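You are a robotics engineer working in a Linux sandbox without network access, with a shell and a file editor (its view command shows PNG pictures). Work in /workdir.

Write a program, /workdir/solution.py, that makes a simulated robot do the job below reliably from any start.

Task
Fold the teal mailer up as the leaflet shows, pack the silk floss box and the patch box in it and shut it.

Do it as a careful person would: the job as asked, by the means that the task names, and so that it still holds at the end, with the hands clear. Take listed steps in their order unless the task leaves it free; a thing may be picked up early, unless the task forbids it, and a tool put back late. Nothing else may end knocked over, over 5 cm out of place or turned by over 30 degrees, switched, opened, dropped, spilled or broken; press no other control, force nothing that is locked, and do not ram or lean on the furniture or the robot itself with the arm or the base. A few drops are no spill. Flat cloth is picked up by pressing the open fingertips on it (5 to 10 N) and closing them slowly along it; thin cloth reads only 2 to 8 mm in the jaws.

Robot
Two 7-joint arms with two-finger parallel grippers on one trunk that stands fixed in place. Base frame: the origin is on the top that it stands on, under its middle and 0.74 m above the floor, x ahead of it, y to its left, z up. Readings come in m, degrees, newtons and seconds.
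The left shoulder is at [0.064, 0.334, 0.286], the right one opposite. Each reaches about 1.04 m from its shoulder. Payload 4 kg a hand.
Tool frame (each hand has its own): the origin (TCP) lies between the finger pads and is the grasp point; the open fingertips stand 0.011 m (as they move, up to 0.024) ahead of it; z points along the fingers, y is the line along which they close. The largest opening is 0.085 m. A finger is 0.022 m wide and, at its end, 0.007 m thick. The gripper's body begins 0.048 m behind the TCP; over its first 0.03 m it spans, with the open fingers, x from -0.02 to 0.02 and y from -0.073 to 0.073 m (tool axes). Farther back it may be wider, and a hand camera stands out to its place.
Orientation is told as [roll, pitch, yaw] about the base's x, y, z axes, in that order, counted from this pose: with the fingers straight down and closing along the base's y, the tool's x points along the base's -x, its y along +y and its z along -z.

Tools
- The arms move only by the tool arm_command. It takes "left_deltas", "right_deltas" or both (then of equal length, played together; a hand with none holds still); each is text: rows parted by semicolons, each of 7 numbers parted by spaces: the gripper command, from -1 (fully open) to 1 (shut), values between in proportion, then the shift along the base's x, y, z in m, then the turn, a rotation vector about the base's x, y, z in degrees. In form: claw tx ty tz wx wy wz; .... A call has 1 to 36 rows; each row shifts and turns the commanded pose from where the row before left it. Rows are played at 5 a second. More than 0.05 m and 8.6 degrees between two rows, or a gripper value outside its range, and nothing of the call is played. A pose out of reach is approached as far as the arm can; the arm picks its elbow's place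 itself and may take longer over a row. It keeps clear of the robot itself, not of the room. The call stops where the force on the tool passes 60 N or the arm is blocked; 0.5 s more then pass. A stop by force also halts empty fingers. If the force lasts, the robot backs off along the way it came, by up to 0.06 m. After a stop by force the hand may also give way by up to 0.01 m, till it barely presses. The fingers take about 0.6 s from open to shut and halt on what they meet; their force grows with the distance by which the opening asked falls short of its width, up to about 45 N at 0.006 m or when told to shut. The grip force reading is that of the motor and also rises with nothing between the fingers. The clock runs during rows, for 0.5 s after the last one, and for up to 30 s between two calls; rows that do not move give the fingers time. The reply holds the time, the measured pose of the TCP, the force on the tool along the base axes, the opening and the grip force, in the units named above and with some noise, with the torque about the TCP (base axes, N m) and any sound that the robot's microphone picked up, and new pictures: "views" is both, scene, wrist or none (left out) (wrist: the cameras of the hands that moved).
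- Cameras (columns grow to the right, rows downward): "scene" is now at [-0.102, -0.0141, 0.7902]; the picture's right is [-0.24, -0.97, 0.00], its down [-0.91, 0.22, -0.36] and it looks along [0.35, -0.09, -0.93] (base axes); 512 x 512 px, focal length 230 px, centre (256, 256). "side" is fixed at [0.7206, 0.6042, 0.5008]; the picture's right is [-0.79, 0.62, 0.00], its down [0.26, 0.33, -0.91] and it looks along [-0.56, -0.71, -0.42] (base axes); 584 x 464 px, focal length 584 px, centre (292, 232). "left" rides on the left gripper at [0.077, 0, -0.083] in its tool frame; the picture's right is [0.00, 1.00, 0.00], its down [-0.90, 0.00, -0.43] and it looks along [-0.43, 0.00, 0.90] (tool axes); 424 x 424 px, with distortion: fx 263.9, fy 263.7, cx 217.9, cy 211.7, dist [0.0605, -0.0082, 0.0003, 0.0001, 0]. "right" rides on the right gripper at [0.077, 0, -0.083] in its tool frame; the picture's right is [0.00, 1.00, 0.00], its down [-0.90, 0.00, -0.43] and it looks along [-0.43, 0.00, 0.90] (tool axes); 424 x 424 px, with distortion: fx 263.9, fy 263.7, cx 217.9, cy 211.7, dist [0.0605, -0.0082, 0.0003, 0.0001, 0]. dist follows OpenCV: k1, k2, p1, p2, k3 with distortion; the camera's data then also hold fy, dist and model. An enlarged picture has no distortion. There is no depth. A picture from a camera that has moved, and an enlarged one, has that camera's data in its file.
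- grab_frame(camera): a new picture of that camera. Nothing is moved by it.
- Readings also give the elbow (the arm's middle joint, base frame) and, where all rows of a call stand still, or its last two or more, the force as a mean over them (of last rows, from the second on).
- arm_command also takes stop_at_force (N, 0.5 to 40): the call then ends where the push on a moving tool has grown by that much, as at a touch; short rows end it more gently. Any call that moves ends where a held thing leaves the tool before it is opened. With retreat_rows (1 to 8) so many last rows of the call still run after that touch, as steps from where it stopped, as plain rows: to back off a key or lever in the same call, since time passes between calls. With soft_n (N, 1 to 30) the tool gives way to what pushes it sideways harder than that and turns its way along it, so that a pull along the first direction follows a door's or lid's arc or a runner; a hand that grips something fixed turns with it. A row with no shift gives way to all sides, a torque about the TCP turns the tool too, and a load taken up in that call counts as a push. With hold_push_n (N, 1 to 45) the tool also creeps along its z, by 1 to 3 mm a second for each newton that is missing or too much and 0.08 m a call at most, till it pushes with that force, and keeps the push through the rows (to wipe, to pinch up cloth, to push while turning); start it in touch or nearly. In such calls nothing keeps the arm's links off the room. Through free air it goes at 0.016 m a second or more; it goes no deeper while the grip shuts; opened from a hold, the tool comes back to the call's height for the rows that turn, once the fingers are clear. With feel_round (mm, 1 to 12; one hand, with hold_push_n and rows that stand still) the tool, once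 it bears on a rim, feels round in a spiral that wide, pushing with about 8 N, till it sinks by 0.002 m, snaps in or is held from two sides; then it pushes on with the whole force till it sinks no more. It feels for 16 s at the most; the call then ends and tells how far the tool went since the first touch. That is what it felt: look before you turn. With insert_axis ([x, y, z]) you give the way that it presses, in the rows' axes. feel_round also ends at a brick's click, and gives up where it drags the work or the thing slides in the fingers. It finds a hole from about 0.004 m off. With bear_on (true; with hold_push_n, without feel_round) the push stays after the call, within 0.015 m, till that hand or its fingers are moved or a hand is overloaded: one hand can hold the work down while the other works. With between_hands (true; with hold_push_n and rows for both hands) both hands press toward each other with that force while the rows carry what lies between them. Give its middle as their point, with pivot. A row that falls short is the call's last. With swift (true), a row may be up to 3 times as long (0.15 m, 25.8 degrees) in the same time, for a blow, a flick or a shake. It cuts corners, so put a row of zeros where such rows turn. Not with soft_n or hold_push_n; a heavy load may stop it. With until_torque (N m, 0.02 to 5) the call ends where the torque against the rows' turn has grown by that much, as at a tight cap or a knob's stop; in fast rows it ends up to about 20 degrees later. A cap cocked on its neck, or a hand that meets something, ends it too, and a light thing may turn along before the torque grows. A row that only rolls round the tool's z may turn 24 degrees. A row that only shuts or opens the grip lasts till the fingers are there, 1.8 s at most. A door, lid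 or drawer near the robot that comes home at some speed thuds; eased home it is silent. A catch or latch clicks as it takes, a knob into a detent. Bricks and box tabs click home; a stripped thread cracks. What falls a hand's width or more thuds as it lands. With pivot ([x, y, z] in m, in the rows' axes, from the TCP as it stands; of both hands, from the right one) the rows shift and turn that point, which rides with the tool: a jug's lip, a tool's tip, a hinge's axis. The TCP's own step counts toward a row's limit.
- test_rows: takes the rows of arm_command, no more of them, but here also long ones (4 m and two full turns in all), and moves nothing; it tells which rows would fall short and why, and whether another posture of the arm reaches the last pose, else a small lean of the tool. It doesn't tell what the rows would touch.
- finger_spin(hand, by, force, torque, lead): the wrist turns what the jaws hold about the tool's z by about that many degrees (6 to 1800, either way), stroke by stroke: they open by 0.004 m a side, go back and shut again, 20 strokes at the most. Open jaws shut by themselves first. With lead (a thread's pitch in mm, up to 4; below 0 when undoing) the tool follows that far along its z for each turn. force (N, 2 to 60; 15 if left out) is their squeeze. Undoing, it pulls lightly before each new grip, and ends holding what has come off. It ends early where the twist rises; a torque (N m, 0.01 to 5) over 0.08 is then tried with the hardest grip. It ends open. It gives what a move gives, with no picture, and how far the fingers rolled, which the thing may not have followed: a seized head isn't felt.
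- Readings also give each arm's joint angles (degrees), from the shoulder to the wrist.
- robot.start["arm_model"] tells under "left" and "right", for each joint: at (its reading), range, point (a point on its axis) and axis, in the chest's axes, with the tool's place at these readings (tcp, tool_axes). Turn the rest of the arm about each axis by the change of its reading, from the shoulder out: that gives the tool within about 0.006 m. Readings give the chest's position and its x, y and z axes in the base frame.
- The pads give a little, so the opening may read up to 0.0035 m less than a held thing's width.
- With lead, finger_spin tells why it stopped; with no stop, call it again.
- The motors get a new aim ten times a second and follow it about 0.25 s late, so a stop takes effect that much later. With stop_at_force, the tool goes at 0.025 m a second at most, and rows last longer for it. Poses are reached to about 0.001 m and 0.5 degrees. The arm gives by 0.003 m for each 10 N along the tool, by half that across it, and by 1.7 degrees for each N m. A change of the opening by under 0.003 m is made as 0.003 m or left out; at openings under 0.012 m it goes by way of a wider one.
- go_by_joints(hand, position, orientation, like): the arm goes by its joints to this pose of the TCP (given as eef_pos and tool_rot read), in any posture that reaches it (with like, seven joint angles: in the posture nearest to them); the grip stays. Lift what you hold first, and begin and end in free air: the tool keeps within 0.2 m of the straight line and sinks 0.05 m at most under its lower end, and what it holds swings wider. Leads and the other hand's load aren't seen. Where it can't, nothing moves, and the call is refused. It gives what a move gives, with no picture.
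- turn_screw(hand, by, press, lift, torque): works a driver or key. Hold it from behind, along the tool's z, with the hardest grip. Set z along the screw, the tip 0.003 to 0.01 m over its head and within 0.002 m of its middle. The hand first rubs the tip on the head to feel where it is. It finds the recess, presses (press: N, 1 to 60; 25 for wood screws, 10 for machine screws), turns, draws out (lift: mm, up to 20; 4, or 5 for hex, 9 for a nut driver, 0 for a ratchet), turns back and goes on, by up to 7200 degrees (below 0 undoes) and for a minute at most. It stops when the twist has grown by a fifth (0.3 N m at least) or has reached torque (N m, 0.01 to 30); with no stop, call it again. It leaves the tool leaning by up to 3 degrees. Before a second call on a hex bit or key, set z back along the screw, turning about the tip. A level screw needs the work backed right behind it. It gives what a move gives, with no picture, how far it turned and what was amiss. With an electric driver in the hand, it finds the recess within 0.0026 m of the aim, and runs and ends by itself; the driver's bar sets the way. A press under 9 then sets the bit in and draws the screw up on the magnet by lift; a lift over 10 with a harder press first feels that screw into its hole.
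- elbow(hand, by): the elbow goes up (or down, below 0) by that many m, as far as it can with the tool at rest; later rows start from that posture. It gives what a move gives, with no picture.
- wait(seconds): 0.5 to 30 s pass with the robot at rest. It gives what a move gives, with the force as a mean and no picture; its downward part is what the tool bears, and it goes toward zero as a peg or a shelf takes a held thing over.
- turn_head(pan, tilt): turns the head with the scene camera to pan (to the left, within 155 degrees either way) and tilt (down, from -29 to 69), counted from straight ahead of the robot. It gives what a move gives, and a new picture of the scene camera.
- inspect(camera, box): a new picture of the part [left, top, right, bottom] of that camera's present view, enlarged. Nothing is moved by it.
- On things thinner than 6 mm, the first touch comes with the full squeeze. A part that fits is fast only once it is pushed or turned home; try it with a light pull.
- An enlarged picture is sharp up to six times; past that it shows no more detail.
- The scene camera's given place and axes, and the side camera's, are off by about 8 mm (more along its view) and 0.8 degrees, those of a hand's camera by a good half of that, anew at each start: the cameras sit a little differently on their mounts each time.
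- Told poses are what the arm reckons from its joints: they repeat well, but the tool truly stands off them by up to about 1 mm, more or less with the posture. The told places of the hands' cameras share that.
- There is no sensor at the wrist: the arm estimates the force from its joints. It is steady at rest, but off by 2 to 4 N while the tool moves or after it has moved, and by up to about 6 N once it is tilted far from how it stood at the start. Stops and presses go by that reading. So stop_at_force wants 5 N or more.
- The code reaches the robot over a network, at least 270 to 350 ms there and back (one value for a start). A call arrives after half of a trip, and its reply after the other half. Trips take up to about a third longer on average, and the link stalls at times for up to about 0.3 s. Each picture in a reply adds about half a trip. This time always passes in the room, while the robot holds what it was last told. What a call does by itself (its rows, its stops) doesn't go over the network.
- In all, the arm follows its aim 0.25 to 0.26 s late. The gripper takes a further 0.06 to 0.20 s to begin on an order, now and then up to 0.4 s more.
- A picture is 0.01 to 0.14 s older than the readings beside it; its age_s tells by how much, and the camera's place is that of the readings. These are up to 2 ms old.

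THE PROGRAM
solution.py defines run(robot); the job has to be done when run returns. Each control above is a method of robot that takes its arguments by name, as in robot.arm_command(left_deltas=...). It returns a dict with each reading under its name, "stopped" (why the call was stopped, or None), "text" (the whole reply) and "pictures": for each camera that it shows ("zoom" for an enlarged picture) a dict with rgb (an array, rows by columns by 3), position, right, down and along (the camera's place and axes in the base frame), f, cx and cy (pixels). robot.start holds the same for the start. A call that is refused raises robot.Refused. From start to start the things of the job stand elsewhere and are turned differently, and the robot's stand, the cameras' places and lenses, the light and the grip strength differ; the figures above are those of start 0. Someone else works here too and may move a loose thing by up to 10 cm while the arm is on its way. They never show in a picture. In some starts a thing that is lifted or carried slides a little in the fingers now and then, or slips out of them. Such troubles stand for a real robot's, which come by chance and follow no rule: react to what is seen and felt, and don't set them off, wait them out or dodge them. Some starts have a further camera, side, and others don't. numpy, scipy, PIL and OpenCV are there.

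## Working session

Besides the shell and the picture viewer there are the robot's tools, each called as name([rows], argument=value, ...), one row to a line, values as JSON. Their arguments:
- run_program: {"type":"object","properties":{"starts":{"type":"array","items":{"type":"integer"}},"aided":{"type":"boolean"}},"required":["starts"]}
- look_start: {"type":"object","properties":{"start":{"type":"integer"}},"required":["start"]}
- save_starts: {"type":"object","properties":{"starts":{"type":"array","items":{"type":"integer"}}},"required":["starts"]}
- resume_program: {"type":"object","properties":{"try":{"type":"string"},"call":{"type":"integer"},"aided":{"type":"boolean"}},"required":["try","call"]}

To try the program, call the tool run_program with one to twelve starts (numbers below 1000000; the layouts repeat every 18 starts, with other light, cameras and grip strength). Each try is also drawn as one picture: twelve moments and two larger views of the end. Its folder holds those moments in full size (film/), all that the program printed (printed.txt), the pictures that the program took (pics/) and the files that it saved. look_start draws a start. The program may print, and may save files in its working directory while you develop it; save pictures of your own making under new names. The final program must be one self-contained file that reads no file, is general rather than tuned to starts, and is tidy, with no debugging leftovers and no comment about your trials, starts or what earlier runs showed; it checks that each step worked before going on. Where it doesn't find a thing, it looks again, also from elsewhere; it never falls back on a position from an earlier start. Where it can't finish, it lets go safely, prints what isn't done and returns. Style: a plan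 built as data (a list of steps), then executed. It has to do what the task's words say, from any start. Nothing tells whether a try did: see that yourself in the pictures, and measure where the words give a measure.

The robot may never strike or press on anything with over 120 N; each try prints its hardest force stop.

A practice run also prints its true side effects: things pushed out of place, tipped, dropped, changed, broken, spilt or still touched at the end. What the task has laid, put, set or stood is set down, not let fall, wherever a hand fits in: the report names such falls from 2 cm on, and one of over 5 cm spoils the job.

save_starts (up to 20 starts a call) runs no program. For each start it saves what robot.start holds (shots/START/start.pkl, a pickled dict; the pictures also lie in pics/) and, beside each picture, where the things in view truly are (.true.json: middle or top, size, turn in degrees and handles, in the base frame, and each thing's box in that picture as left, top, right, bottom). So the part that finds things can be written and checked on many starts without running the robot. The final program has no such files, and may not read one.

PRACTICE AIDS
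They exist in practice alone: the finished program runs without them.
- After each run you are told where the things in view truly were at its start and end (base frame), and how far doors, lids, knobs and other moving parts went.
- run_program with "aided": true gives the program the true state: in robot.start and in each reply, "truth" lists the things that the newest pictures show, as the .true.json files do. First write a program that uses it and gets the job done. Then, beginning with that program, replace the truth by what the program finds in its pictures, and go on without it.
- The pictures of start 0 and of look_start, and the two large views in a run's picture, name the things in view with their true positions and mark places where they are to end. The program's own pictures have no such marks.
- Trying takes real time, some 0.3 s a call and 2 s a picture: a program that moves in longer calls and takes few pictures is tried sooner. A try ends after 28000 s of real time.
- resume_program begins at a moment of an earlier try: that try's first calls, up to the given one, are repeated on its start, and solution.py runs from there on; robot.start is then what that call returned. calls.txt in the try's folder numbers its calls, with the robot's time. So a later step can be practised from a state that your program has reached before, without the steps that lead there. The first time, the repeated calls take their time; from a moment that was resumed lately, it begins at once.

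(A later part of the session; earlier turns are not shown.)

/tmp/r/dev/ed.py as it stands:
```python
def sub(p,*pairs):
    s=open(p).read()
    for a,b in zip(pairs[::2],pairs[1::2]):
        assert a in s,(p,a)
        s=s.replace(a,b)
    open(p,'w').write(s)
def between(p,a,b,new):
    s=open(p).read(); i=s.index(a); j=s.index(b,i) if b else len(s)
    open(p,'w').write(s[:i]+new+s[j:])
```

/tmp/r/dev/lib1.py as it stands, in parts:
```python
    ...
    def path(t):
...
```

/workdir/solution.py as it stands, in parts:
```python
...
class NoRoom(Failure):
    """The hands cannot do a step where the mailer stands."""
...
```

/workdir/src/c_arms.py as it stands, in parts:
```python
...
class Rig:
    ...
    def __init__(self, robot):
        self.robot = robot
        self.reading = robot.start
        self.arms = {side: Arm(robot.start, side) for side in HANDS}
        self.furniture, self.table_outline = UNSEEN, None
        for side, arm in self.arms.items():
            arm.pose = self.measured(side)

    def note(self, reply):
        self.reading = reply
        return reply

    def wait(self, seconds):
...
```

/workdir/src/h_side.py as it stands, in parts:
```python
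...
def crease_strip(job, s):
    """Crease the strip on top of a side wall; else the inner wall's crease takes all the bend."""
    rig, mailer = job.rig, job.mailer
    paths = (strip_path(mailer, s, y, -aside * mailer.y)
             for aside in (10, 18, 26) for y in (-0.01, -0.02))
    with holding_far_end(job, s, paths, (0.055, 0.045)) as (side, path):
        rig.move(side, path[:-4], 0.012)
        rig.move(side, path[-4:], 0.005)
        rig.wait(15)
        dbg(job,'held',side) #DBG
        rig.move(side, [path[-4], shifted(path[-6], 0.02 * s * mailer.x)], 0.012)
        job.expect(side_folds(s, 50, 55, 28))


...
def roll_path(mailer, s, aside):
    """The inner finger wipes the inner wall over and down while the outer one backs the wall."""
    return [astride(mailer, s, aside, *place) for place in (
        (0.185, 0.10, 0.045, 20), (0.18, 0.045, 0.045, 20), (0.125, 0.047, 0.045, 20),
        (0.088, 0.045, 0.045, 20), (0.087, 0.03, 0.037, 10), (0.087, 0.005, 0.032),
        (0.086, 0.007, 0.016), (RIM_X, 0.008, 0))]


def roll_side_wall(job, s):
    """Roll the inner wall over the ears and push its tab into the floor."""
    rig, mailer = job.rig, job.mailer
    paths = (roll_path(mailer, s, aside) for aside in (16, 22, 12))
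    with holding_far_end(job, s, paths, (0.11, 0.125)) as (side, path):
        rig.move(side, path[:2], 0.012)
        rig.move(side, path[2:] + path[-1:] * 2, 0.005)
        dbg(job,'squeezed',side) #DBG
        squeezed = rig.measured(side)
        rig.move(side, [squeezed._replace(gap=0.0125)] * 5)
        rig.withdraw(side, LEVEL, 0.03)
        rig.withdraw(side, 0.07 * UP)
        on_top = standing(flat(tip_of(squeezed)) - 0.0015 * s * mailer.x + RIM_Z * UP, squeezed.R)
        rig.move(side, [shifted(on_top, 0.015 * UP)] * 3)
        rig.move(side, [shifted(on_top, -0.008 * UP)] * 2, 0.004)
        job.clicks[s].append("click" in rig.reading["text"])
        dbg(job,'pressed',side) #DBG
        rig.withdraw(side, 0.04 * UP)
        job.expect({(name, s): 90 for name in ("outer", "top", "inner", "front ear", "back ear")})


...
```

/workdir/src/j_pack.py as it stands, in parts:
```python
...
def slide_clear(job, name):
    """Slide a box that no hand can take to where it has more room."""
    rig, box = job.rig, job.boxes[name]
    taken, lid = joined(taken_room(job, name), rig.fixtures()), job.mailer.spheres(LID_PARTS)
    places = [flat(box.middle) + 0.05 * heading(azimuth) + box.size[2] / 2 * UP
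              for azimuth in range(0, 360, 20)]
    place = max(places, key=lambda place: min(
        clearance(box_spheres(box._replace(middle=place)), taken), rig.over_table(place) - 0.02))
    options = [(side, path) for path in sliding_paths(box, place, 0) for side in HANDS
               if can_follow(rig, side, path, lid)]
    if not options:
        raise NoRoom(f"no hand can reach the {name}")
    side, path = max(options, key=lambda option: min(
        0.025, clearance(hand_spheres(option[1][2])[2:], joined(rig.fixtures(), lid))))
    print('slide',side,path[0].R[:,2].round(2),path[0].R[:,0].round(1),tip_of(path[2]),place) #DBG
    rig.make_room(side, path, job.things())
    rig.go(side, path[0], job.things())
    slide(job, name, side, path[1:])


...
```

```bash
cd /workdir && python3 - <<'E'
import sys; sys.path.insert(0,'dev')
from ed import *
sub('src/c_arms.py','''        self.reading = robot.start
        self.arms''','''        self.reading = robot.start
        self.clicks_heard = 0
        self.arms''','''        self.reading = reply
        return reply''','''        self.reading = reply
        self.clicks_heard += "click" in reply["text"]
        return reply''')
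sub('src/h_side.py','''    rig, mailer = job.rig, job.mailer
    paths = (roll_path(''','''    rig, mailer, heard_before = job.rig, job.mailer, job.rig.clicks_heard
    paths = (roll_path(''','''job.clicks[s].append("click" in rig.reading["text"])''','''job.clicks[s].append(rig.clicks_heard > heard_before)''')
sub('src/j_pack.py','''    if not options:
        raise NoRoom(f"no hand can reach the {name}")''','''    if not options:
        job.unsure.add(name)
        raise NoRoom(f"no hand can reach the {name}")''')
E
sh final.sh; cp solution.py old/final_119.py; cat src/k_shut.py src/e_skill.py | grep -v '#DBG'
```

```text
unused ['run']
2402 lines; over 100: 0 max 100
['            print(f"trouble with the step \'{step.what}\': {trouble}")', '        print("the mailer is folded, packed and shut")', '        print(f"stopped: {trouble}; not done: {\', \'.join(dict.fromkeys(undone))}")']
# ---------------------------------------------------------------- shutting the lid

STRADDLE = 0.037        # opening of a hand that has one finger on the lid and one on the tuck flap


def tucking_path(mailer, camera):
    """One finger steers the tuck flap behind the front wall; the other one bears on the lid."""
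    stages = [(mailer.folds["lid"], mailer.folds["tuck"])]
    stages += [stage for stage in ((-15, 78), (15, 92), (40, 109), (50, 116), (66, 115))
               if stage[0] > stages[0][0] + 5 or stage[0] > 45]
    path = []
    for lid, tuck in np.vstack([np.linspace(a, b, 5) for a, b in zip(stages, stages[1:])]):
        now = mailer.folded({"lid": lid, "tuck": tuck})
        R = attitude(camera, -max(0, lid + tuck / 2 - 90) * mailer.y)
        inward, ahead = now.placings["tuck"][0][:, 2], -np.sign(R[:, 1] @ mailer.y)
        touch = now.on("tuck", 0, TUCK_END - 0.021, -CARD / 2)
        path.append(tip_at(touch - abs(R[:, 1] @ inward) * PAD_THICKNESS / 2 * inward, R, STRADDLE,
                           y=ahead * (STRADDLE + PAD_THICKNESS) / 2))
    behind = shifted(path[0], -0.02 * mailer.placings["tuck"][0][:, 2])
    return [shifted(behind, 0.05 * UP), behind] + path + [shifted(path[-1], -0.014 * mailer.y)]


def shut_lid(job):
    """The holding hand leans out of the lid's way and leaves once the tuck flap is in."""
    rig, mailer = job.rig, job.mailer
    far = end_ahead(mailer) * mailer.x
    holder = "left" if far[1] > 0 else "right"
    side, spot = OTHER[holder], mailer.at(0, -0.012, RIM_Z) + (RIM_X + 0.0015) * far
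    hold = max((poking(spot, attitude(facing * mailer.y, 42 * far)) for facing in SIDES),
               key=rig.arms[holder].slack)
    path = max((tucking_path(mailer, facing * far) for facing in SIDES),
               key=lambda path: min(map(rig.arms[side].slack, path)))
    if not (rig.fits(holder, [hold], room=-0.01, alone=True) and can_follow(rig, side, path)):
        raise NoRoom("the hands cannot both reach the mailer")
    hold_down(job, holder, hold)
    rig.travel(side, path[0], job.things())
    rig.move(side, path[1:], 0.008)
    job.expect({"lid": 90, "tuck": 90})
    rig.withdraw(holder, 0.012 * UP)
    rig.withdraw(holder, 0.03 * UP + 0.03 * far)
    on_lid = max(tip_of(path[-1], y=s * STRADDLE / 2)[2] for s in SIDES)
    rig.move(side, [shifted(path[-1], (RIM_Z - 0.006 - on_lid) * UP)], 0.004)
    rig.wait(10)
    rig.withdraw(side, 0.06 * UP)


# ---------------------------------------------------------------- holding and folding flaps

TABLE_DEPTH = 0.27      # the table reaches at least this far ahead
Flap = namedtuple("Flap", "crease outward length")      # crease: a point on it, on the table


def swept(rig, side, path, count=7):
    """What an arm passes through on a path, as obstacles."""
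    picks = np.unique(np.linspace(0, len(path) - 1, count).round().astype(int))
    return joined(*(rig.arms[side].spheres(path[i]) for i in picks))


def can_follow(rig, side, path, *things):
    rolls = [rig.arms[side].roll(pose) for pose in path]
    return abs(np.diff(rolls)).max() < 120 and rig.fits(side, path, *things, room=0.003, alone=True)


def end_ahead(mailer):
    return np.sign(mailer.x[0])


def rim_spots(mailer, s):
    return [mailer.at(s * RIM_X, y, RIM_Z) for y in (0, -0.015)]


def far_end_spots(mailer, s, distances):
    """Spots so far beyond the mailer's middle, or on the other side wall once that stands."""
    if mailer.folds["outer", -s] > 80:
        return rim_spots(mailer, -s)
    return [mailer.at(-s * x, y, CARD) for x in distances for y in (0, -0.015)]


def find_hold(rig, side, spots, mailer, things):
    """A pose in which this hand can press one of the spots down, or None.

    It keeps off the slots in the floor, as a fingertip would stick in them."""
    slots = np.array([mailer.at(s * SLOT_X, y, CARD) for s in SIDES for y in (-0.006, 0.006)])
    spots = [spot for spot in spots if norm(slots - spot).min() > 0.0205 and spot[0] < TABLE_DEPTH]
    arm, obstacles = rig.arms[side], joined(POST, rig.furniture, things)
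    best = (-np.inf, None)
    for amount in (0, 10, 18, 26, 35):
        if best[0] > 0.016 - amount * 3e-4:
            break
        azimuths = np.linspace(0, 360, 1 + int(amount * 0.7), endpoint=False)
        for azimuth, spot, camera in itertools.product(azimuths, spots, (90, -90, 0, 180)):
            pose = poking(spot, attitude(heading(mailer.yaw + camera), amount * heading(azimuth)))
            if arm.slack(pose) > 4:
                room = min(arm.room(pose, obstacles), 0.016)
                if room > 0.002:
                    best = max(best, (room - amount * 3e-4, pose), key=lambda entry: entry[0])
    return best[1]


def pair_up(rig, options, states, *spared):
    """Of the options (path, spots), the first in which one hand can follow the path while the
    other one holds a spot down: (hand, path, hold), or None.

    The holding hand keeps off the mailer in all its states, the working one off what is spared."""
    panels = joined(*(state.spheres() for state in states))
    for path, spots in options:
        work_is_on_left = path[0].p[1] >= spots[0][1]
        for side in HANDS if work_is_on_left else reversed(HANDS):
            if can_follow(rig, side, path, *spared):
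                things = joined(panels[panels[:, 2] > spots[0][2] + 0.002], swept(rig, side, path))
                hold = find_hold(rig, OTHER[side], spots, states[0], things)
                if hold:
                    return side, path, hold
    return None


def hold_down(job, side, hold):
    job.rig.go(side, shifted(hold, 0.03 * UP), job.things())
    job.confirm_mailer()
    job.rig.press(side, hold)


@contextmanager
def holding(job, options, states, *spared):
    """One hand holds the mailer down while the other works; gives that hand and its path."""
    rig = job.rig
    found = pair_up(rig, options, states, *spared)
    if not found:
        raise NoRoom("the hands cannot both reach the mailer")
    side, path, hold = found
    hold_down(job, OTHER[side], hold)
    rig.travel(side, path[0], job.things())
    yield side, path[1:]
    rig.travel(side, rig.arms[side].watching, job.things())
    rig.withdraw(OTHER[side], 0.04 * UP)


def flap_pose(flap, across, up, lean, aside):
    """The shut hand with the lower edge of its side that faces the crease at (across, up)."""
    R = turn(cross(UP, flap.outward) * lean) @ attitude(flap.outward, aside)
    low = PAD_THICKNESS * sin(norm(aside))
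    return tip_at(flap.crease + across * flap.outward + (up + low) * UP, R, x=-PAD_WIDTH / 2)


def asides(flap):
    """Leans along the crease, which may bring a flap within reach."""
    along = cross(UP, flap.outward)
    return [amount * along * (1 if along[0] > 0 else -1) for amount in (0, 12, 24, -12, 34)]


FLICK_PRELOAD = 0.008       # how far the hand is sent into a flap's edge
FLICK_DEPTH = 0.0025        # and into the table


def flick_path(flap, aside, angle=60):
    """The fingertips bear on the edge of a flat flap and take it up by friction."""
    path = [flap_pose(flap, flap.length + 0.012, up, 0, aside) for up in (0.03, -FLICK_DEPTH)]
    for t in np.linspace(0, angle, int(angle / 5) + 1):
        path.append(flap_pose(flap, (flap.length - FLICK_PRELOAD) * cos(t),
                              (flap.length - 0.55 * FLICK_PRELOAD) * sin(t) - FLICK_DEPTH * cos(t),
                              min(t, 15), aside))
    return path + [shifted(path[-1], 0.025 * (cos(angle) * flap.outward + sin(angle) * UP))]


def flick_options(mailer, flap, spots):
    return ((flick_path(flap, aside), spots) for aside in asides(flap)), [mailer]


def flick(job, name, flap, spots):
    """Raise a flat flap so far that it stays off the table when it springs back."""
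    rig = job.rig
    with holding(job, *flick_options(job.mailer, flap, spots)) as (side, path):
        rig.move(side, path[:2] + path[1:-1], 0.008)
        rig.withdraw(side, path[-1].p - path[-2].p)
        job.expect({name: 24})


def bearing_pose(flap, edge, angle, depth, lean, aside):
    """The shut hand behind a panel that stands at an angle, its tip so far in from the edge.

    `edge` is (across, up) of that edge on the panel's outer face, from the flap's crease."""
    slope = max(angle, 90 - lean)
    across, up = (edge - depth * np.array([cos(slope), sin(slope)])
                  + PAD_WIDTH * max(0, -sin(angle + lean)) * np.array([sin(angle), -cos(angle)]))
    return flap_pose(flap, across, max(up, 0.0005 + PAD_WIDTH * sin(lean)), lean, aside)


def from_outside(flap, path):
    return [shifted(path[0], 0.02 * flap.outward + up * UP) for up in (0.04, 0)] + path


def sweep_path(flap, start, aside, lean, end=170):
    """Push a raised flap up and over."""
    return from_outside(flap, [
        bearing_pose(flap, np.array([flap.length * cos(t) + CARD / 2 * sin(t),
                                     flap.length * sin(t) + CARD / 2 * (1 - cos(t))]),
                     t, 0.013, lean, aside)
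        for t in np.linspace(start, end, int((end - start) / 8) + 2)])


def crease_wall(job, name, options, states):
    """Bend a wall far over and keep it there till it will stand upright by itself."""
    rig = job.rig
    with holding(job, options, states) as (side, path):
        rig.move(side, path[:-6], 0.015)
        rig.move(side, path[-6:], 0.008)
        rig.wait(20)
        rig.move(side, path[-2:max(1, len(path) - 14):-1], 0.02)
        rig.withdraw(side, path[0].p - path[1].p + 0.05 * UP)
        job.expect({name: 88, **{(name + " ear", s): -22 for s in SIDES}})
```

run_program(starts=[500,501,502,503,504,505,506,507,508,509,510,511])

```text
start 500: the program ran to its end; ended at 1346 s after 554 calls; force stops 0; side effects: none; picture: runs/119_start500/film.png
truly, at the start (base frame, m): teal mailer middle [0.204, 0.042, 0.002], turned -176.0 degrees; silk floss box middle [0.192, 0.253, 0.008], turned -159.0 degrees; teal mailer inside top [0.204, 0.038, 0.003], turned -176.0 degrees; patch box middle [0.035, -0.21, 0.008], turned -172.0 degrees; ribbon reel middle [0.59, -0.079, 0.531], turned -90.0 degrees; ribbon reel middle [0.59, 0.279, 0.531], turned -91.0 degrees; mailer leaflet middle [0.511, -0.187, 0.133], turned -88.0 degrees; ribbon reel middle [0.59, 0.098, 0.531], turned -85.0 degrees; ribbon reel middle [0.59, 0.482, 0.531], turned -86.0 degrees; ribbon reel middle [0.59, -0.271, 0.531], turned -96.0 degrees; bead pot middle [0.573, 0.29, 0.031], turned -83.0 degrees; sequin pot middle [0.568, 0.41, 0.031], turned -104.0 degrees; teal mailer left inner wall middle [0.379, 0.053, 0.002], turned to -0.0 degrees (shut 90.0, open 0.0); teal mailer left lid wing middle [0.306, -0.102, 0.002], turned to 0.0 degrees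 (shut 90.0, open 0.0); teal mailer left back ear middle [0.309, -0.026, 0.002], turned to 0.0 degrees (shut 90.0, open 0.0); teal mailer left wall top middle [0.348, 0.051, 0.002], turned to -0.0 degrees (shut 90.0, open 0.0)
truly, at the end (base frame, m): teal mailer middle [0.188, 0.063, 0.002], turned 62.0 degrees; silk floss box middle [0.189, 0.062, 0.011], turned -120.0 degrees; teal mailer inside top [0.185, 0.064, 0.003], turned 62.0 degrees; patch box middle [0.188, 0.063, 0.027], turned 62.0 degrees; teal mailer right wall top middle [0.226, 0.133, 0.058], turned to 94.4 degrees (shut 90.0, open 0.0); teal mailer right lid wing middle [0.219, 0.123, 0.036], turned to 101.0 degrees (shut 90.0, open 0.0); teal mailer right outer wall middle [0.228, 0.136, 0.03], turned to 89.5 degrees (shut 90.0, open 0.0); teal mailer right inner wall middle [0.225, 0.13, 0.03], turned to 84.9 degrees (shut 90.0, open 0.0); teal mailer right front ear middle [0.25, 0.12, 0.029], turned to 89.4 degrees (shut 90.0, open 0.0); teal mailer right back ear middle [0.203, 0.146, 0.028], turned to 89.4 degrees (shut 90.0, open 0.0); teal mailer lid middle [0.188, 0.063, 0.056], turned to 91.5 degrees (shut 90.0, open 0.0); teal mailer front wall middle [0.23, 0.04, 0.03], turned to 89.1 degrees (shut 90.0, open 0.0); teal mailer tuck flap middle [0.228, 0.041, 0.029], turned to 88.0 degrees (shut 90.0, open 0.0); teal mailer back wall middle [0.147, 0.085, 0.03], turned to 91.3 degrees (shut 90.0, open 0.0); mailer leaflet middle [0.511, -0.187, 0.133], turned -88.0 degrees; teal mailer left wall top middle [0.15, -0.008, 0.058], turned to 94.6 degrees (shut 90.0, open 0.0)
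truly, parts that move: teal mailer left inner wall turns from 90 (shut) to 0 (open) degrees: -0 at the start, -0 to 109.7 on the way, 84.6 at the end; teal mailer left lid wing turns from 90 (shut) to 0 (open) degrees: 0 at the start, 0 to 172 on the way, 101.1 at the end; teal mailer left back ear turns from 90 (shut) to 0 (open) degrees: 0 at the start, -24 to 163 on the way, 89.4 at the end; teal mailer left wall top turns from 90 (shut) to 0 (open) degrees: -0 at the start, -1 to 94.9 on the way, 94.6 at the end; teal mailer left front ear turns from 90 (shut) to 0 (open) degrees: -0 at the start, -41.3 to 163.6 on the way, 89.4 at the end; teal mailer left outer wall turns from 90 (shut) to 0 (open) degrees: -0 at the start, -0.1 to 90.5 on the way, 89.5 at the end; teal mailer lid turns from 90 (shut) to 0 (open) degrees: -0 at the start, -71.5 to 91.5 on the way, 91.5 at the end; teal mailer back wall turns from 90 (shut) to 0 (open) degrees: -0 at the start, -0.1 to 146.4 on the way, 91.3 at the end
trouble with the step 'raise a side wall': the hands cannot both reach the mailer
the mailer is folded, packed and shut

start 501: the program ran to its end; ended at 1295 s after 551 calls; force stops 0; side effects: none; picture: runs/119_start501/film.png
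truly, at the start (base frame, m): teal mailer middle [0.146, -0.089, 0.002], turned 171.0 degrees; silk floss box middle [0.091, 0.117, 0.008], turned -119.0 degrees; teal mailer inside top [0.146, -0.093, 0.003], turned 171.0 degrees; patch box middle [0.07, -0.55, 0.008], turned 1.0 degrees; teal mailer left inner wall middle [0.319, -0.115, 0.002], turned to -0.0 degrees (shut 90.0, open 0.0); ribbon reel middle [0.59, -0.471, 0.531], turned -96.0 degrees; mailer leaflet middle [0.453, -0.246, 0.133], turned -109.0 degrees; teal mailer left wall top middle [0.289, -0.11, 0.002], turned to -0.0 degrees (shut 90.0, open 0.0); teal mailer left front ear middle [0.257, -0.03, 0.002], turned to -0.0 degrees (shut 90.0, open 0.0); teal mailer left outer wall middle [0.257, -0.105, 0.002], turned to -0.0 degrees (shut 90.0, open 0.0); teal mailer left back ear middle [0.235, -0.177, 0.002], turned to 0.0 degrees (shut 90.0, open 0.0); bead pot middle [0.573, 0.09, 0.031], turned -83.0 degrees; ribbon reel middle [0.59, -0.279, 0.531], turned -90.0 degrees; teal mailer front wall middle [0.158, -0.014, 0.002], turned to 0.0 degrees (shut 90.0, open 0.0); teal mailer left lid wing middle [0.215, -0.251, 0.002], turned to 0.0 degrees (shut 90.0, open 0.0); ribbon reel middle [0.59, -0.102, 0.531], turned -85.0 degrees
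truly, at the end (base frame, m): teal mailer middle [0.193, 0.059, 0.002], turned 62.0 degrees; silk floss box middle [0.195, 0.059, 0.011], turned -120.0 degrees; teal mailer inside top [0.19, 0.061, 0.003], turned 62.0 degrees; patch box middle [0.192, 0.058, 0.027], turned 61.0 degrees; teal mailer right wall top middle [0.231, 0.129, 0.058], turned to 94.4 degrees (shut 90.0, open 0.0); teal mailer right lid wing middle [0.224, 0.119, 0.036], turned to 101.0 degrees (shut 90.0, open 0.0); teal mailer right outer wall middle [0.233, 0.132, 0.03], turned to 89.5 degrees (shut 90.0, open 0.0); teal mailer right inner wall middle [0.23, 0.126, 0.03], turned to 84.8 degrees (shut 90.0, open 0.0); teal mailer right front ear middle [0.256, 0.116, 0.029], turned to 89.4 degrees (shut 90.0, open 0.0); teal mailer lid middle [0.193, 0.059, 0.056], turned to 91.5 degrees (shut 90.0, open 0.0); mailer leaflet middle [0.453, -0.246, 0.133], turned -109.0 degrees; teal mailer front wall middle [0.235, 0.036, 0.03], turned to 89.1 degrees (shut 90.0, open 0.0); teal mailer tuck flap middle [0.233, 0.037, 0.029], turned to 88.0 degrees (shut 90.0, open 0.0); teal mailer back wall middle [0.152, 0.081, 0.03], turned to 91.3 degrees (shut 90.0, open 0.0); teal mailer left wall top middle [0.155, -0.012, 0.058], turned to 94.4 degrees (shut 90.0, open 0.0); teal mailer left front ear middle [0.179, -0.025, 0.029], turned to 89.4 degrees (shut 90.0, open 0.0)
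truly, parts that move: teal mailer left inner wall turns from 90 (shut) to 0 (open) degrees: -0 at the start, -0 to 109 on the way, 84.8 at the end; teal mailer left wall top turns from 90 (shut) to 0 (open) degrees: -0 at the start, -0.9 to 94.8 on the way, 94.4 at the end; teal mailer left front ear turns from 90 (shut) to 0 (open) degrees: -0 at the start, -44.6 to 161.5 on the way, 89.4 at the end; teal mailer left outer wall turns from 90 (shut) to 0 (open) degrees: -0 at the start, -0.1 to 90.5 on the way, 89.5 at the end; teal mailer left back ear turns from 90 (shut) to 0 (open) degrees: 0 at the start, -20.3 to 163.4 on the way, 89.4 at the end; teal mailer front wall turns from 90 (shut) to 0 (open) degrees: 0 at the start, 0 to 150.7 on the way, 89.1 at the end; teal mailer left lid wing turns from 90 (shut) to 0 (open) degrees: 0 at the start, 0 to 172 on the way, 101 at the end; teal mailer back wall turns from 90 (shut) to 0 (open) degrees: -0 at the start, -0.1 to 145 on the way, 91.3 at the end
trouble with the step 'raise a side wall': the hands cannot both reach the mailer
the mailer is folded, packed and shut

start 502: the program ran to its end; ended at 1324 s after 551 calls; force stops 0; side effects: none; picture: runs/119_start502/film.png
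truly, at the start (base frame, m): teal mailer middle [0.129, 0.148, 0.002], turned 144.0 degrees; silk floss box middle [0.131, -0.163, 0.008], turned 113.0 degrees; teal mailer inside top [0.126, 0.145, 0.003], turned 144.0 degrees; patch box middle [0.204, 0.369, 0.008], turned -79.0 degrees; teal mailer left inner wall middle [0.27, 0.045, 0.002], turned to -0.0 degrees (shut 90.0, open 0.0); teal mailer left wall top middle [0.245, 0.063, 0.002], turned to -0.0 degrees (shut 90.0, open 0.0); teal mailer left outer wall middle [0.219, 0.082, 0.002], turned to -0.0 degrees (shut 90.0, open 0.0); teal mailer left front ear middle [0.254, 0.149, 0.002], turned to -0.0 degrees (shut 90.0, open 0.0); teal mailer left back ear middle [0.166, 0.029, 0.002], turned to 0.0 degrees (shut 90.0, open 0.0); teal mailer left lid wing middle [0.115, -0.028, 0.002], turned to 0.0 degrees (shut 90.0, open 0.0); teal mailer front wall middle [0.173, 0.209, 0.002], turned to 0.0 degrees (shut 90.0, open 0.0); teal mailer back wall middle [0.084, 0.087, 0.002], turned to -0.0 degrees (shut 90.0, open 0.0); teal mailer lid middle [0.04, 0.027, 0.002], turned to -0.0 degrees (shut 90.0, open 0.0)
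truly, at the end (base frame, m): teal mailer middle [0.188, 0.064, 0.002], turned 63.0 degrees; silk floss box middle [0.189, 0.063, 0.011], turned 62.0 degrees; teal mailer inside top [0.184, 0.066, 0.003], turned 63.0 degrees; patch box middle [0.187, 0.063, 0.027], turned 64.0 degrees; teal mailer right wall top middle [0.224, 0.135, 0.058], turned to 94.3 degrees (shut 90.0, open 0.0); teal mailer right lid wing middle [0.218, 0.125, 0.036], turned to 101.1 degrees (shut 90.0, open 0.0); teal mailer right outer wall middle [0.226, 0.138, 0.03], turned to 89.5 degrees (shut 90.0, open 0.0); teal mailer right inner wall middle [0.223, 0.132, 0.03], turned to 85.0 degrees (shut 90.0, open 0.0); teal mailer right front ear middle [0.249, 0.123, 0.029], turned to 89.4 degrees (shut 90.0, open 0.0); teal mailer lid middle [0.188, 0.064, 0.056], turned to 91.5 degrees (shut 90.0, open 0.0); teal mailer right back ear middle [0.201, 0.147, 0.028], turned to 89.4 degrees (shut 90.0, open 0.0); teal mailer front wall middle [0.231, 0.042, 0.03], turned to 89.1 degrees (shut 90.0, open 0.0); teal mailer tuck flap middle [0.228, 0.043, 0.029], turned to 88.0 degrees (shut 90.0, open 0.0); teal mailer back wall middle [0.146, 0.085, 0.03], turned to 91.3 degrees (shut 90.0, open 0.0); teal mailer left wall top middle [0.152, -0.008, 0.058], turned to 94.1 degrees (shut 90.0, open 0.0); teal mailer left front ear middle [0.176, -0.02, 0.029], turned to 89.4 degrees (shut 90.0, open 0.0)
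truly, parts that move: teal mailer left inner wall turns from 90 (shut) to 0 (open) degrees: -0 at the start, -0.1 to 111.2 on the way, 85.2 at the end; teal mailer left wall top turns from 90 (shut) to 0 (open) degrees: -0 at the start, -0.9 to 94.8 on the way, 94.1 at the end; teal mailer left outer wall turns from 90 (shut) to 0 (open) degrees: -0 at the start, -0.1 to 90.5 on the way, 89.5 at the end; teal mailer left front ear turns from 90 (shut) to 0 (open) degrees: -0 at the start, -41.5 to 164.4 on the way, 89.4 at the end; teal mailer left back ear turns from 90 (shut) to 0 (open) degrees: 0 at the start, -22.4 to 161.9 on the way, 89.4 at the end; teal mailer left lid wing turns from 90 (shut) to 0 (open) degrees: 0 at the start, 0 to 172 on the way, 101 at the end; teal mailer front wall turns from 90 (shut) to 0 (open) degrees: 0 at the start, 0 to 149.9 on the way, 89.1 at the end; teal mailer back wall turns from 90 (shut) to 0 (open) degrees: -0 at the start, -0.1 to 145.8 on the way, 91.3 at the end
trouble with the step 'pack the silk floss box': the left hand was stopped: stopped in row 14 (left hand): the held thing left the tool; the commanded pose is now the measured one
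the mailer is folded, packed and shut

start 503: the program ran to its end; ended at 1357 s after 558 calls; force stops 0; side effects: none; picture: runs/119_start503/film.png
truly, at the start (base frame, m): teal mailer middle [0.073, -0.18, 0.002], turned -93.0 degrees; silk floss box middle [0.26, 0.013, 0.008], turned 13.0 degrees; teal mailer inside top [0.077, -0.181, 0.003], turned -93.0 degrees; patch box middle [0.196, -0.396, 0.008], turned 70.0 degrees; mailer leaflet middle [0.521, -0.078, 0.133], turned -89.0 degrees; ribbon reel middle [0.59, -0.371, 0.531], turned -96.0 degrees; teal mailer left lid wing middle [0.228, -0.095, 0.002], turned to 0.0 degrees (shut 90.0, open 0.0); ribbon reel middle [0.59, -0.179, 0.531], turned -90.0 degrees; teal mailer tuck flap middle [0.294, -0.191, 0.002], turned to -0.0 degrees (shut 90.0, open 0.0); carded pouch middle [0.531, -0.682, 0.026], turned -87.0 degrees; carded pouch middle [0.531, -0.681, 0.009], turned -91.0 degrees; teal mailer left back ear middle [0.152, -0.084, 0.002], turned to 0.0 degrees (shut 90.0, open 0.0); teal mailer lid middle [0.223, -0.188, 0.002], turned to -0.0 degrees (shut 90.0, open 0.0); bead pot middle [0.573, 0.19, 0.031], turned -83.0 degrees; teal mailer back wall middle [0.149, -0.184, 0.002], turned to -0.0 degrees (shut 90.0, open 0.0); teal mailer left inner wall middle [0.081, -0.006, 0.002], turned to -0.0 degrees (shut 90.0, open 0.0)
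truly, at the end (base frame, m): teal mailer middle [0.191, -0.058, 0.002], turned 121.0 degrees; silk floss box middle [0.192, -0.057, 0.011], turned -61.0 degrees; teal mailer inside top [0.188, -0.06, 0.003], turned 121.0 degrees; patch box middle [0.191, -0.057, 0.027], turned 122.0 degrees; teal mailer left wall top middle [0.233, -0.126, 0.058], turned to 94.3 degrees (shut 90.0, open 0.0); teal mailer left lid wing middle [0.225, -0.117, 0.037], turned to 101.0 degrees (shut 90.0, open 0.0); teal mailer left outer wall middle [0.234, -0.129, 0.03], turned to 89.5 degrees (shut 90.0, open 0.0); teal mailer left inner wall middle [0.231, -0.123, 0.03], turned to 85.0 degrees (shut 90.0, open 0.0); teal mailer left front ear middle [0.256, -0.112, 0.029], turned to 89.4 degrees (shut 90.0, open 0.0); teal mailer left back ear middle [0.21, -0.14, 0.028], turned to 89.4 degrees (shut 90.0, open 0.0); teal mailer lid middle [0.191, -0.058, 0.057], turned to 91.2 degrees (shut 90.0, open 0.0); teal mailer back wall middle [0.151, -0.082, 0.03], turned to 91.1 degrees (shut 90.0, open 0.0); teal mailer tuck flap middle [0.229, -0.034, 0.03], turned to 88.4 degrees (shut 90.0, open 0.0); teal mailer front wall middle [0.232, -0.033, 0.03], turned to 89.3 degrees (shut 90.0, open 0.0); teal mailer right wall top middle [0.149, 0.011, 0.058], turned to 93.8 degrees (shut 90.0, open 0.0); teal mailer right front ear middle [0.173, 0.025, 0.029], turned to 89.4 degrees (shut 90.0, open 0.0)
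truly, parts that move: teal mailer left lid wing turns from 90 (shut) to 0 (open) degrees: 0 at the start, 0 to 172 on the way, 101 at the end; teal mailer tuck flap turns from 90 (shut) to 0 (open) degrees: -0 at the start, -0 to 114.6 on the way, 88.4 at the end; teal mailer left back ear turns from 90 (shut) to 0 (open) degrees: 0 at the start, -22.6 to 162.4 on the way, 89.4 at the end; teal mailer lid turns from 90 (shut) to 0 (open) degrees: -0 at the start, -72.8 to 91.2 on the way, 91.2 at the end; teal mailer back wall turns from 90 (shut) to 0 (open) degrees: -0 at the start, -0.1 to 145.9 on the way, 91.1 at the end; teal mailer left inner wall turns from 90 (shut) to 0 (open) degrees: -0 at the start, -0 to 109.2 on the way, 85 at the end; teal mailer left wall top turns from 90 (shut) to 0 (open) degrees: -0 at the start, -0 to 95.4 on the way, 94.3 at the end; teal mailer right lid wing turns from 90 (shut) to 0 (open) degrees: 0 at the start, 0 to 172 on the way, 101 at the end
the mailer is folded, packed and shut

start 504: the program ran to its end; ended at 1264 s after 545 calls; force stops 0; side effects: none; picture: runs/119_start504/film.png
truly, at the start (base frame, m): teal mailer middle [0.137, -0.084, 0.002], turned 110.0 degrees; silk floss box middle [0.19, -0.372, 0.008], turned -155.0 degrees; teal mailer inside top [0.134, -0.085, 0.003], turned 110.0 degrees; patch box middle [0.172, 0.259, 0.008], turned 173.0 degrees
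truly, at the end (base frame, m): teal mailer middle [0.192, 0.061, 0.002], turned 62.0 degrees; silk floss box middle [0.192, 0.058, 0.011], turned -119.0 degrees; teal mailer inside top [0.189, 0.063, 0.003], turned 62.0 degrees; patch box middle [0.192, 0.061, 0.027], turned -118.0 degrees; teal mailer right wall top middle [0.229, 0.132, 0.058], turned to 94.1 degrees (shut 90.0, open 0.0); teal mailer right lid wing middle [0.223, 0.122, 0.036], turned to 100.9 degrees (shut 90.0, open 0.0); teal mailer right outer wall middle [0.231, 0.135, 0.03], turned to 89.5 degrees (shut 90.0, open 0.0); teal mailer right inner wall middle [0.228, 0.129, 0.03], turned to 85.1 degrees (shut 90.0, open 0.0); teal mailer right front ear middle [0.254, 0.119, 0.029], turned to 89.4 degrees (shut 90.0, open 0.0); teal mailer right back ear middle [0.206, 0.144, 0.028], turned to 89.4 degrees (shut 90.0, open 0.0); teal mailer lid middle [0.192, 0.061, 0.056], turned to 91.5 degrees (shut 90.0, open 0.0); teal mailer front wall middle [0.235, 0.039, 0.03], turned to 89.1 degrees (shut 90.0, open 0.0); teal mailer tuck flap middle [0.232, 0.04, 0.029], turned to 88.0 degrees (shut 90.0, open 0.0); teal mailer back wall middle [0.151, 0.083, 0.03], turned to 91.3 degrees (shut 90.0, open 0.0); teal mailer left wall top middle [0.155, -0.01, 0.058], turned to 94.4 degrees (shut 90.0, open 0.0); teal mailer left front ear middle [0.179, -0.023, 0.029], turned to 89.4 degrees (shut 90.0, open 0.0)
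truly, parts that move: teal mailer front wall turns from 90 (shut) to 0 (open) degrees: 0 at the start, 0 to 150.4 on the way, 89.1 at the end; teal mailer left front ear turns from 90 (shut) to 0 (open) degrees: -0 at the start, -43.2 to 163 on the way, 89.4 at the end; teal mailer right front ear turns from 90 (shut) to 0 (open) degrees: -0 at the start, -43.2 to 170.9 on the way, 89.4 at the end; teal mailer left outer wall turns from 90 (shut) to 0 (open) degrees: -0 at the start, -0.1 to 90.5 on the way, 89.5 at the end; teal mailer left wall top turns from 90 (shut) to 0 (open) degrees: -0 at the start, -0 to 94.8 on the way, 94.4 at the end; teal mailer left inner wall turns from 90 (shut) to 0 (open) degrees: -0 at the start, -0 to 108.8 on the way, 84.8 at the end; teal mailer right outer wall turns from 90 (shut) to 0 (open) degrees: -0 at the start, -0.1 to 90.6 on the way, 89.5 at the end; teal mailer right wall top turns from 90 (shut) to 0 (open) degrees: -0 at the start, -0 to 95.3 on the way, 94.1 at the end
trouble with the step 'pack the silk floss box': the left hand was stopped: stopped in row 5 (left hand): the held thing left the tool; the commanded pose is now the measured one
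the mailer is folded, packed and shut

start 505: the program ran to its end; ended at 1250 s after 516 calls; force stops 0; side effects: none; picture: runs/119_start505/film.png
truly, at the start (base frame, m): teal mailer middle [0.194, -0.116, 0.002], turned -154.0 degrees; silk floss box middle [0.138, -0.557, 0.008], turned 18.0 degrees; teal mailer inside top [0.196, -0.119, 0.003], turned -154.0 degrees; patch box middle [0.18, 0.09, 0.008], turned 57.0 degrees; teal mailer left inner wall middle [0.351, -0.039, 0.002], turned to -0.0 degrees (shut 90.0, open 0.0); teal mailer left wall top middle [0.323, -0.053, 0.002], turned to -0.0 degrees (shut 90.0, open 0.0); teal mailer left back ear middle [0.317, -0.138, 0.002], turned to 0.0 degrees (shut 90.0, open 0.0); teal mailer left outer wall middle [0.295, -0.067, 0.002], turned to -0.0 degrees (shut 90.0, open 0.0); teal mailer left lid wing middle [0.344, -0.21, 0.002], turned to 0.0 degrees (shut 90.0, open 0.0); teal mailer left front ear middle [0.252, -0.005, 0.002], turned to -0.0 degrees (shut 90.0, open 0.0); teal mailer back wall middle [0.228, -0.184, 0.002], turned to -0.0 degrees (shut 90.0, open 0.0); teal mailer lid middle [0.261, -0.251, 0.002], turned to -0.0 degrees (shut 90.0, open 0.0); teal mailer tuck flap middle [0.292, -0.314, 0.002], turned to -0.0 degrees (shut 90.0, open 0.0); teal mailer front wall middle [0.161, -0.048, 0.002], turned to 0.0 degrees (shut 90.0, open 0.0)
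truly, at the end (base frame, m): teal mailer middle [0.193, 0.061, 0.002], turned 64.0 degrees; silk floss box middle [0.193, 0.059, 0.011], turned 62.0 degrees; teal mailer inside top [0.19, 0.063, 0.003], turned 64.0 degrees; patch box middle [0.192, 0.06, 0.027], turned 63.0 degrees; teal mailer right wall top middle [0.229, 0.133, 0.058], turned to 94.8 degrees (shut 90.0, open 0.0); teal mailer right lid wing middle [0.222, 0.122, 0.036], turned to 101.1 degrees (shut 90.0, open 0.0); teal mailer right outer wall middle [0.23, 0.136, 0.03], turned to 89.5 degrees (shut 90.0, open 0.0); teal mailer right inner wall middle [0.227, 0.129, 0.03], turned to 84.5 degrees (shut 90.0, open 0.0); teal mailer right front ear middle [0.253, 0.12, 0.029], turned to 89.4 degrees (shut 90.0, open 0.0); teal mailer lid middle [0.193, 0.061, 0.056], turned to 91.5 degrees (shut 90.0, open 0.0); teal mailer right back ear middle [0.205, 0.144, 0.028], turned to 89.4 degrees (shut 90.0, open 0.0); teal mailer front wall middle [0.236, 0.04, 0.03], turned to 89.2 degrees (shut 90.0, open 0.0); teal mailer tuck flap middle [0.233, 0.041, 0.029], turned to 88.0 degrees (shut 90.0, open 0.0); teal mailer back wall middle [0.151, 0.082, 0.03], turned to 91.2 degrees (shut 90.0, open 0.0); teal mailer left wall top middle [0.157, -0.011, 0.058], turned to 94.2 degrees (shut 90.0, open 0.0); teal mailer left front ear middle [0.182, -0.023, 0.029], turned to 89.4 degrees (shut 90.0, open 0.0)
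truly, parts that move: teal mailer left inner wall turns from 90 (shut) to 0 (open) degrees: -0 at the start, -0 to 109 on the way, 85.1 at the end; teal mailer left wall top turns from 90 (shut) to 0 (open) degrees: -0 at the start, -0 to 94.6 on the way, 94.2 at the end; teal mailer left back ear turns from 90 (shut) to 0 (open) degrees: 0 at the start, -23.2 to 162.8 on the way, 89.4 at the end; teal mailer left outer wall turns from 90 (shut) to 0 (open) degrees: -0 at the start, -0.1 to 90.5 on the way, 89.5 at the end; teal mailer left lid wing turns from 90 (shut) to 0 (open) degrees: 0 at the start, 0 to 172 on the way, 101 at the end; teal mailer left front ear turns from 90 (shut) to 0 (open) degrees: -0 at the start, -34 to 162 on the way, 89.4 at the end; teal mailer back wall turns from 90 (shut) to 0 (open) degrees: -0 at the start, -0.1 to 146.1 on the way, 91.2 at the end; teal mailer lid turns from 90 (shut) to 0 (open) degrees: -0 at the start, -73.4 to 91.5 on the way, 91.5 at the end
the mailer is folded, packed and shut

start 506: the program ran to its end; ended at 1381 s after 564 calls; force stops 0; side effects: none; picture: runs/119_start506/film.png
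truly, at the start (base frame, m): teal mailer middle [0.136, -0.022, 0.002], turned 114.0 degrees; silk floss box middle [0.161, -0.281, 0.008], turned 93.0 degrees; teal mailer inside top [0.132, -0.024, 0.003], turned 114.0 degrees; patch box middle [0.183, 0.352, 0.008], turned 81.0 degrees; teal mailer left front ear middle [0.245, -0.083, 0.002], turned to -0.0 degrees (shut 90.0, open 0.0); teal mailer left inner wall middle [0.208, -0.181, 0.002], turned to -0.0 degrees (shut 90.0, open 0.0); teal mailer left wall top middle [0.195, -0.153, 0.002], turned to -0.0 degrees (shut 90.0, open 0.0); teal mailer left outer wall middle [0.182, -0.124, 0.002], turned to -0.0 degrees (shut 90.0, open 0.0); teal mailer right front ear middle [0.163, 0.1, 0.002], turned to -0.0 degrees (shut 90.0, open 0.0); teal mailer front wall middle [0.205, 0.009, 0.002], turned to 0.0 degrees (shut 90.0, open 0.0)
truly, at the end (base frame, m): teal mailer middle [0.192, 0.058, 0.002], turned 63.0 degrees; silk floss box middle [0.193, 0.059, 0.011], turned -118.0 degrees; teal mailer inside top [0.188, 0.06, 0.003], turned 63.0 degrees; patch box middle [0.192, 0.058, 0.027], turned 64.0 degrees; teal mailer right wall top middle [0.228, 0.13, 0.058], turned to 94.2 degrees (shut 90.0, open 0.0); teal mailer right lid wing middle [0.222, 0.119, 0.036], turned to 101.1 degrees (shut 90.0, open 0.0); teal mailer right outer wall middle [0.23, 0.133, 0.03], turned to 89.5 degrees (shut 90.0, open 0.0); teal mailer right inner wall middle [0.227, 0.126, 0.03], turned to 85.1 degrees (shut 90.0, open 0.0); teal mailer right front ear middle [0.253, 0.117, 0.029], turned to 89.4 degrees (shut 90.0, open 0.0); teal mailer right back ear middle [0.205, 0.141, 0.028], turned to 89.4 degrees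 (shut 90.0, open 0.0); teal mailer lid middle [0.192, 0.058, 0.056], turned to 91.5 degrees (shut 90.0, open 0.0); teal mailer front wall middle [0.235, 0.036, 0.03], turned to 89.1 degrees (shut 90.0, open 0.0); teal mailer tuck flap middle [0.232, 0.038, 0.029], turned to 88.0 degrees (shut 90.0, open 0.0); teal mailer back wall middle [0.15, 0.079, 0.03], turned to 91.3 degrees (shut 90.0, open 0.0); teal mailer left wall top middle [0.156, -0.014, 0.058], turned to 94.2 degrees (shut 90.0, open 0.0); teal mailer left front ear middle [0.18, -0.026, 0.029], turned to 89.4 degrees (shut 90.0, open 0.0)
truly, parts that move: teal mailer left front ear turns from 90 (shut) to 0 (open) degrees: -0 at the start, -44.2 to 163.3 on the way, 89.4 at the end; teal mailer left inner wall turns from 90 (shut) to 0 (open) degrees: -0 at the start, -0 to 109 on the way, 85.1 at the end; teal mailer left wall top turns from 90 (shut) to 0 (open) degrees: -0 at the start, -0.9 to 94.8 on the way, 94.2 at the end; teal mailer left outer wall turns from 90 (shut) to 0 (open) degrees: -0 at the start, -0.1 to 90.5 on the way, 89.5 at the end; teal mailer right front ear turns from 90 (shut) to 0 (open) degrees: -0 at the start, -44.2 to 171.9 on the way, 89.4 at the end; teal mailer front wall turns from 90 (shut) to 0 (open) degrees: 0 at the start, 0 to 150.6 on the way, 89.1 at the end; teal mailer right wall top turns from 90 (shut) to 0 (open) degrees: -0 at the start, -0 to 94.9 on the way, 94.2 at the end; teal mailer right inner wall turns from 90 (shut) to 0 (open) degrees: -0 at the start, -0 to 109.2 on the way, 85.1 at the end
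trouble with the step 'pack the patch box': the patch box sits badly in the hand
the mailer is folded, packed and shut

start 507: the program ran to its end; ended at 1319 s after 559 calls; force stops 0; side effects: none; picture: runs/119_start507/film.png
truly, at the start (base frame, m): teal mailer middle [0.117, -0.149, 0.002], turned 154.0 degrees; silk floss box middle [0.142, 0.108, 0.008], turned 77.0 degrees; teal mailer inside top [0.115, -0.153, 0.003], turned 154.0 degrees; patch box middle [0.143, -0.681, 0.008], turned -105.0 degrees; ribbon reel middle [0.59, -0.102, 0.531], turned -85.0 degrees; teal mailer left front ear middle [0.24, -0.125, 0.002], turned to -0.0 degrees (shut 90.0, open 0.0); bead pot middle [0.573, 0.09, 0.031], turned -83.0 degrees; mailer leaflet middle [0.485, -0.28, 0.133], turned -90.0 degrees; teal mailer left inner wall middle [0.275, -0.224, 0.002], turned to -0.0 degrees (shut 90.0, open 0.0); teal mailer front wall middle [0.15, -0.081, 0.002], turned to 0.0 degrees (shut 90.0, open 0.0); teal mailer left wall top middle [0.247, -0.211, 0.002], turned to -0.0 degrees (shut 90.0, open 0.0); teal mailer left outer wall middle [0.218, -0.197, 0.002], turned to -0.0 degrees (shut 90.0, open 0.0); sequin pot middle [0.568, 0.21, 0.031], turned -104.0 degrees; ribbon reel middle [0.59, -0.279, 0.531], turned -90.0 degrees; teal mailer left back ear middle [0.176, -0.259, 0.002], turned to 0.0 degrees (shut 90.0, open 0.0); teal mailer right front ear middle [0.058, -0.039, 0.002], turned to -0.0 degrees (shut 90.0, open 0.0)
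truly, at the end (base frame, m): teal mailer middle [0.194, 0.063, 0.002], turned 62.0 degrees; silk floss box middle [0.193, 0.06, 0.011], turned 61.0 degrees; teal mailer inside top [0.19, 0.065, 0.003], turned 62.0 degrees; patch box middle [0.194, 0.062, 0.027], turned 62.0 degrees; teal mailer right wall top middle [0.231, 0.134, 0.058], turned to 94.6 degrees (shut 90.0, open 0.0); teal mailer right lid wing middle [0.224, 0.124, 0.036], turned to 101.0 degrees (shut 90.0, open 0.0); teal mailer right outer wall middle [0.233, 0.137, 0.03], turned to 89.5 degrees (shut 90.0, open 0.0); teal mailer right inner wall middle [0.229, 0.131, 0.03], turned to 84.7 degrees (shut 90.0, open 0.0); teal mailer right front ear middle [0.255, 0.122, 0.029], turned to 89.4 degrees (shut 90.0, open 0.0); teal mailer lid middle [0.194, 0.063, 0.056], turned to 91.5 degrees (shut 90.0, open 0.0); teal mailer front wall middle [0.236, 0.041, 0.03], turned to 89.1 degrees (shut 90.0, open 0.0); teal mailer tuck flap middle [0.234, 0.042, 0.029], turned to 88.0 degrees (shut 90.0, open 0.0); teal mailer back wall middle [0.152, 0.085, 0.03], turned to 91.3 degrees (shut 90.0, open 0.0); mailer leaflet middle [0.485, -0.28, 0.133], turned -90.0 degrees; teal mailer left wall top middle [0.157, -0.008, 0.058], turned to 94.4 degrees (shut 90.0, open 0.0); teal mailer left front ear middle [0.181, -0.02, 0.029], turned to 89.4 degrees (shut 90.0, open 0.0)
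truly, parts that move: teal mailer left front ear turns from 90 (shut) to 0 (open) degrees: -0 at the start, -45.1 to 162.7 on the way, 89.4 at the end; teal mailer left inner wall turns from 90 (shut) to 0 (open) degrees: -0 at the start, -0 to 110.6 on the way, 84.9 at the end; teal mailer front wall turns from 90 (shut) to 0 (open) degrees: 0 at the start, 0 to 150.9 on the way, 89.1 at the end; teal mailer left wall top turns from 90 (shut) to 0 (open) degrees: -0 at the start, -1 to 94.8 on the way, 94.4 at the end; teal mailer left outer wall turns from 90 (shut) to 0 (open) degrees: -0 at the start, -0.1 to 90.5 on the way, 89.5 at the end; teal mailer left back ear turns from 90 (shut) to 0 (open) degrees: 0 at the start, -23.1 to 163.3 on the way, 89.4 at the end; teal mailer right front ear turns from 90 (shut) to 0 (open) degrees: -0 at the start, -45.1 to 172 on the way, 89.4 at the end; teal mailer left lid wing turns from 90 (shut) to 0 (open) degrees: 0 at the start, 0 to 172 on the way, 101 at the end
trouble with the step 'raise a side wall': the hands cannot both reach the mailer
the mailer is folded, packed and shut

start 508: the program ran to its end; ended at 1273 s after 544 calls; force stops 0; side effects: none; picture: runs/119_start508/film.png
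truly, at the start (base frame, m): teal mailer middle [0.166, -0.089, 0.002], turned 97.0 degrees; silk floss box middle [0.177, -0.412, 0.008], turned -105.0 degrees; teal mailer inside top [0.162, -0.09, 0.003], turned 97.0 degrees; patch box middle [0.168, 0.343, 0.008], turned -126.0 degrees; teal mailer right front ear middle [0.227, 0.02, 0.002], turned to -0.0 degrees (shut 90.0, open 0.0); teal mailer front wall middle [0.241, -0.08, 0.002], turned to 0.0 degrees (shut 90.0, open 0.0); teal mailer left front ear middle [0.252, -0.179, 0.002], turned to -0.0 degrees (shut 90.0, open 0.0); teal mailer right outer wall middle [0.152, 0.022, 0.002], turned to -0.0 degrees (shut 90.0, open 0.0); teal mailer right wall top middle [0.148, 0.054, 0.002], turned to -0.0 degrees (shut 90.0, open 0.0); teal mailer right inner wall middle [0.144, 0.084, 0.002], turned to -0.0 degrees (shut 90.0, open 0.0); teal mailer left outer wall middle [0.18, -0.2, 0.002], turned to -0.0 degrees (shut 90.0, open 0.0); teal mailer right back ear middle [0.08, 0.001, 0.002], turned to 0.0 degrees (shut 90.0, open 0.0); teal mailer left wall top middle [0.184, -0.232, 0.002], turned to -0.0 degrees (shut 90.0, open 0.0); teal mailer back wall middle [0.09, -0.099, 0.002], turned to -0.0 degrees (shut 90.0, open 0.0); teal mailer left inner wall middle [0.188, -0.263, 0.002], turned to -0.0 degrees (shut 90.0, open 0.0); teal mailer left back ear middle [0.105, -0.198, 0.002], turned to 0.0 degrees (shut 90.0, open 0.0)
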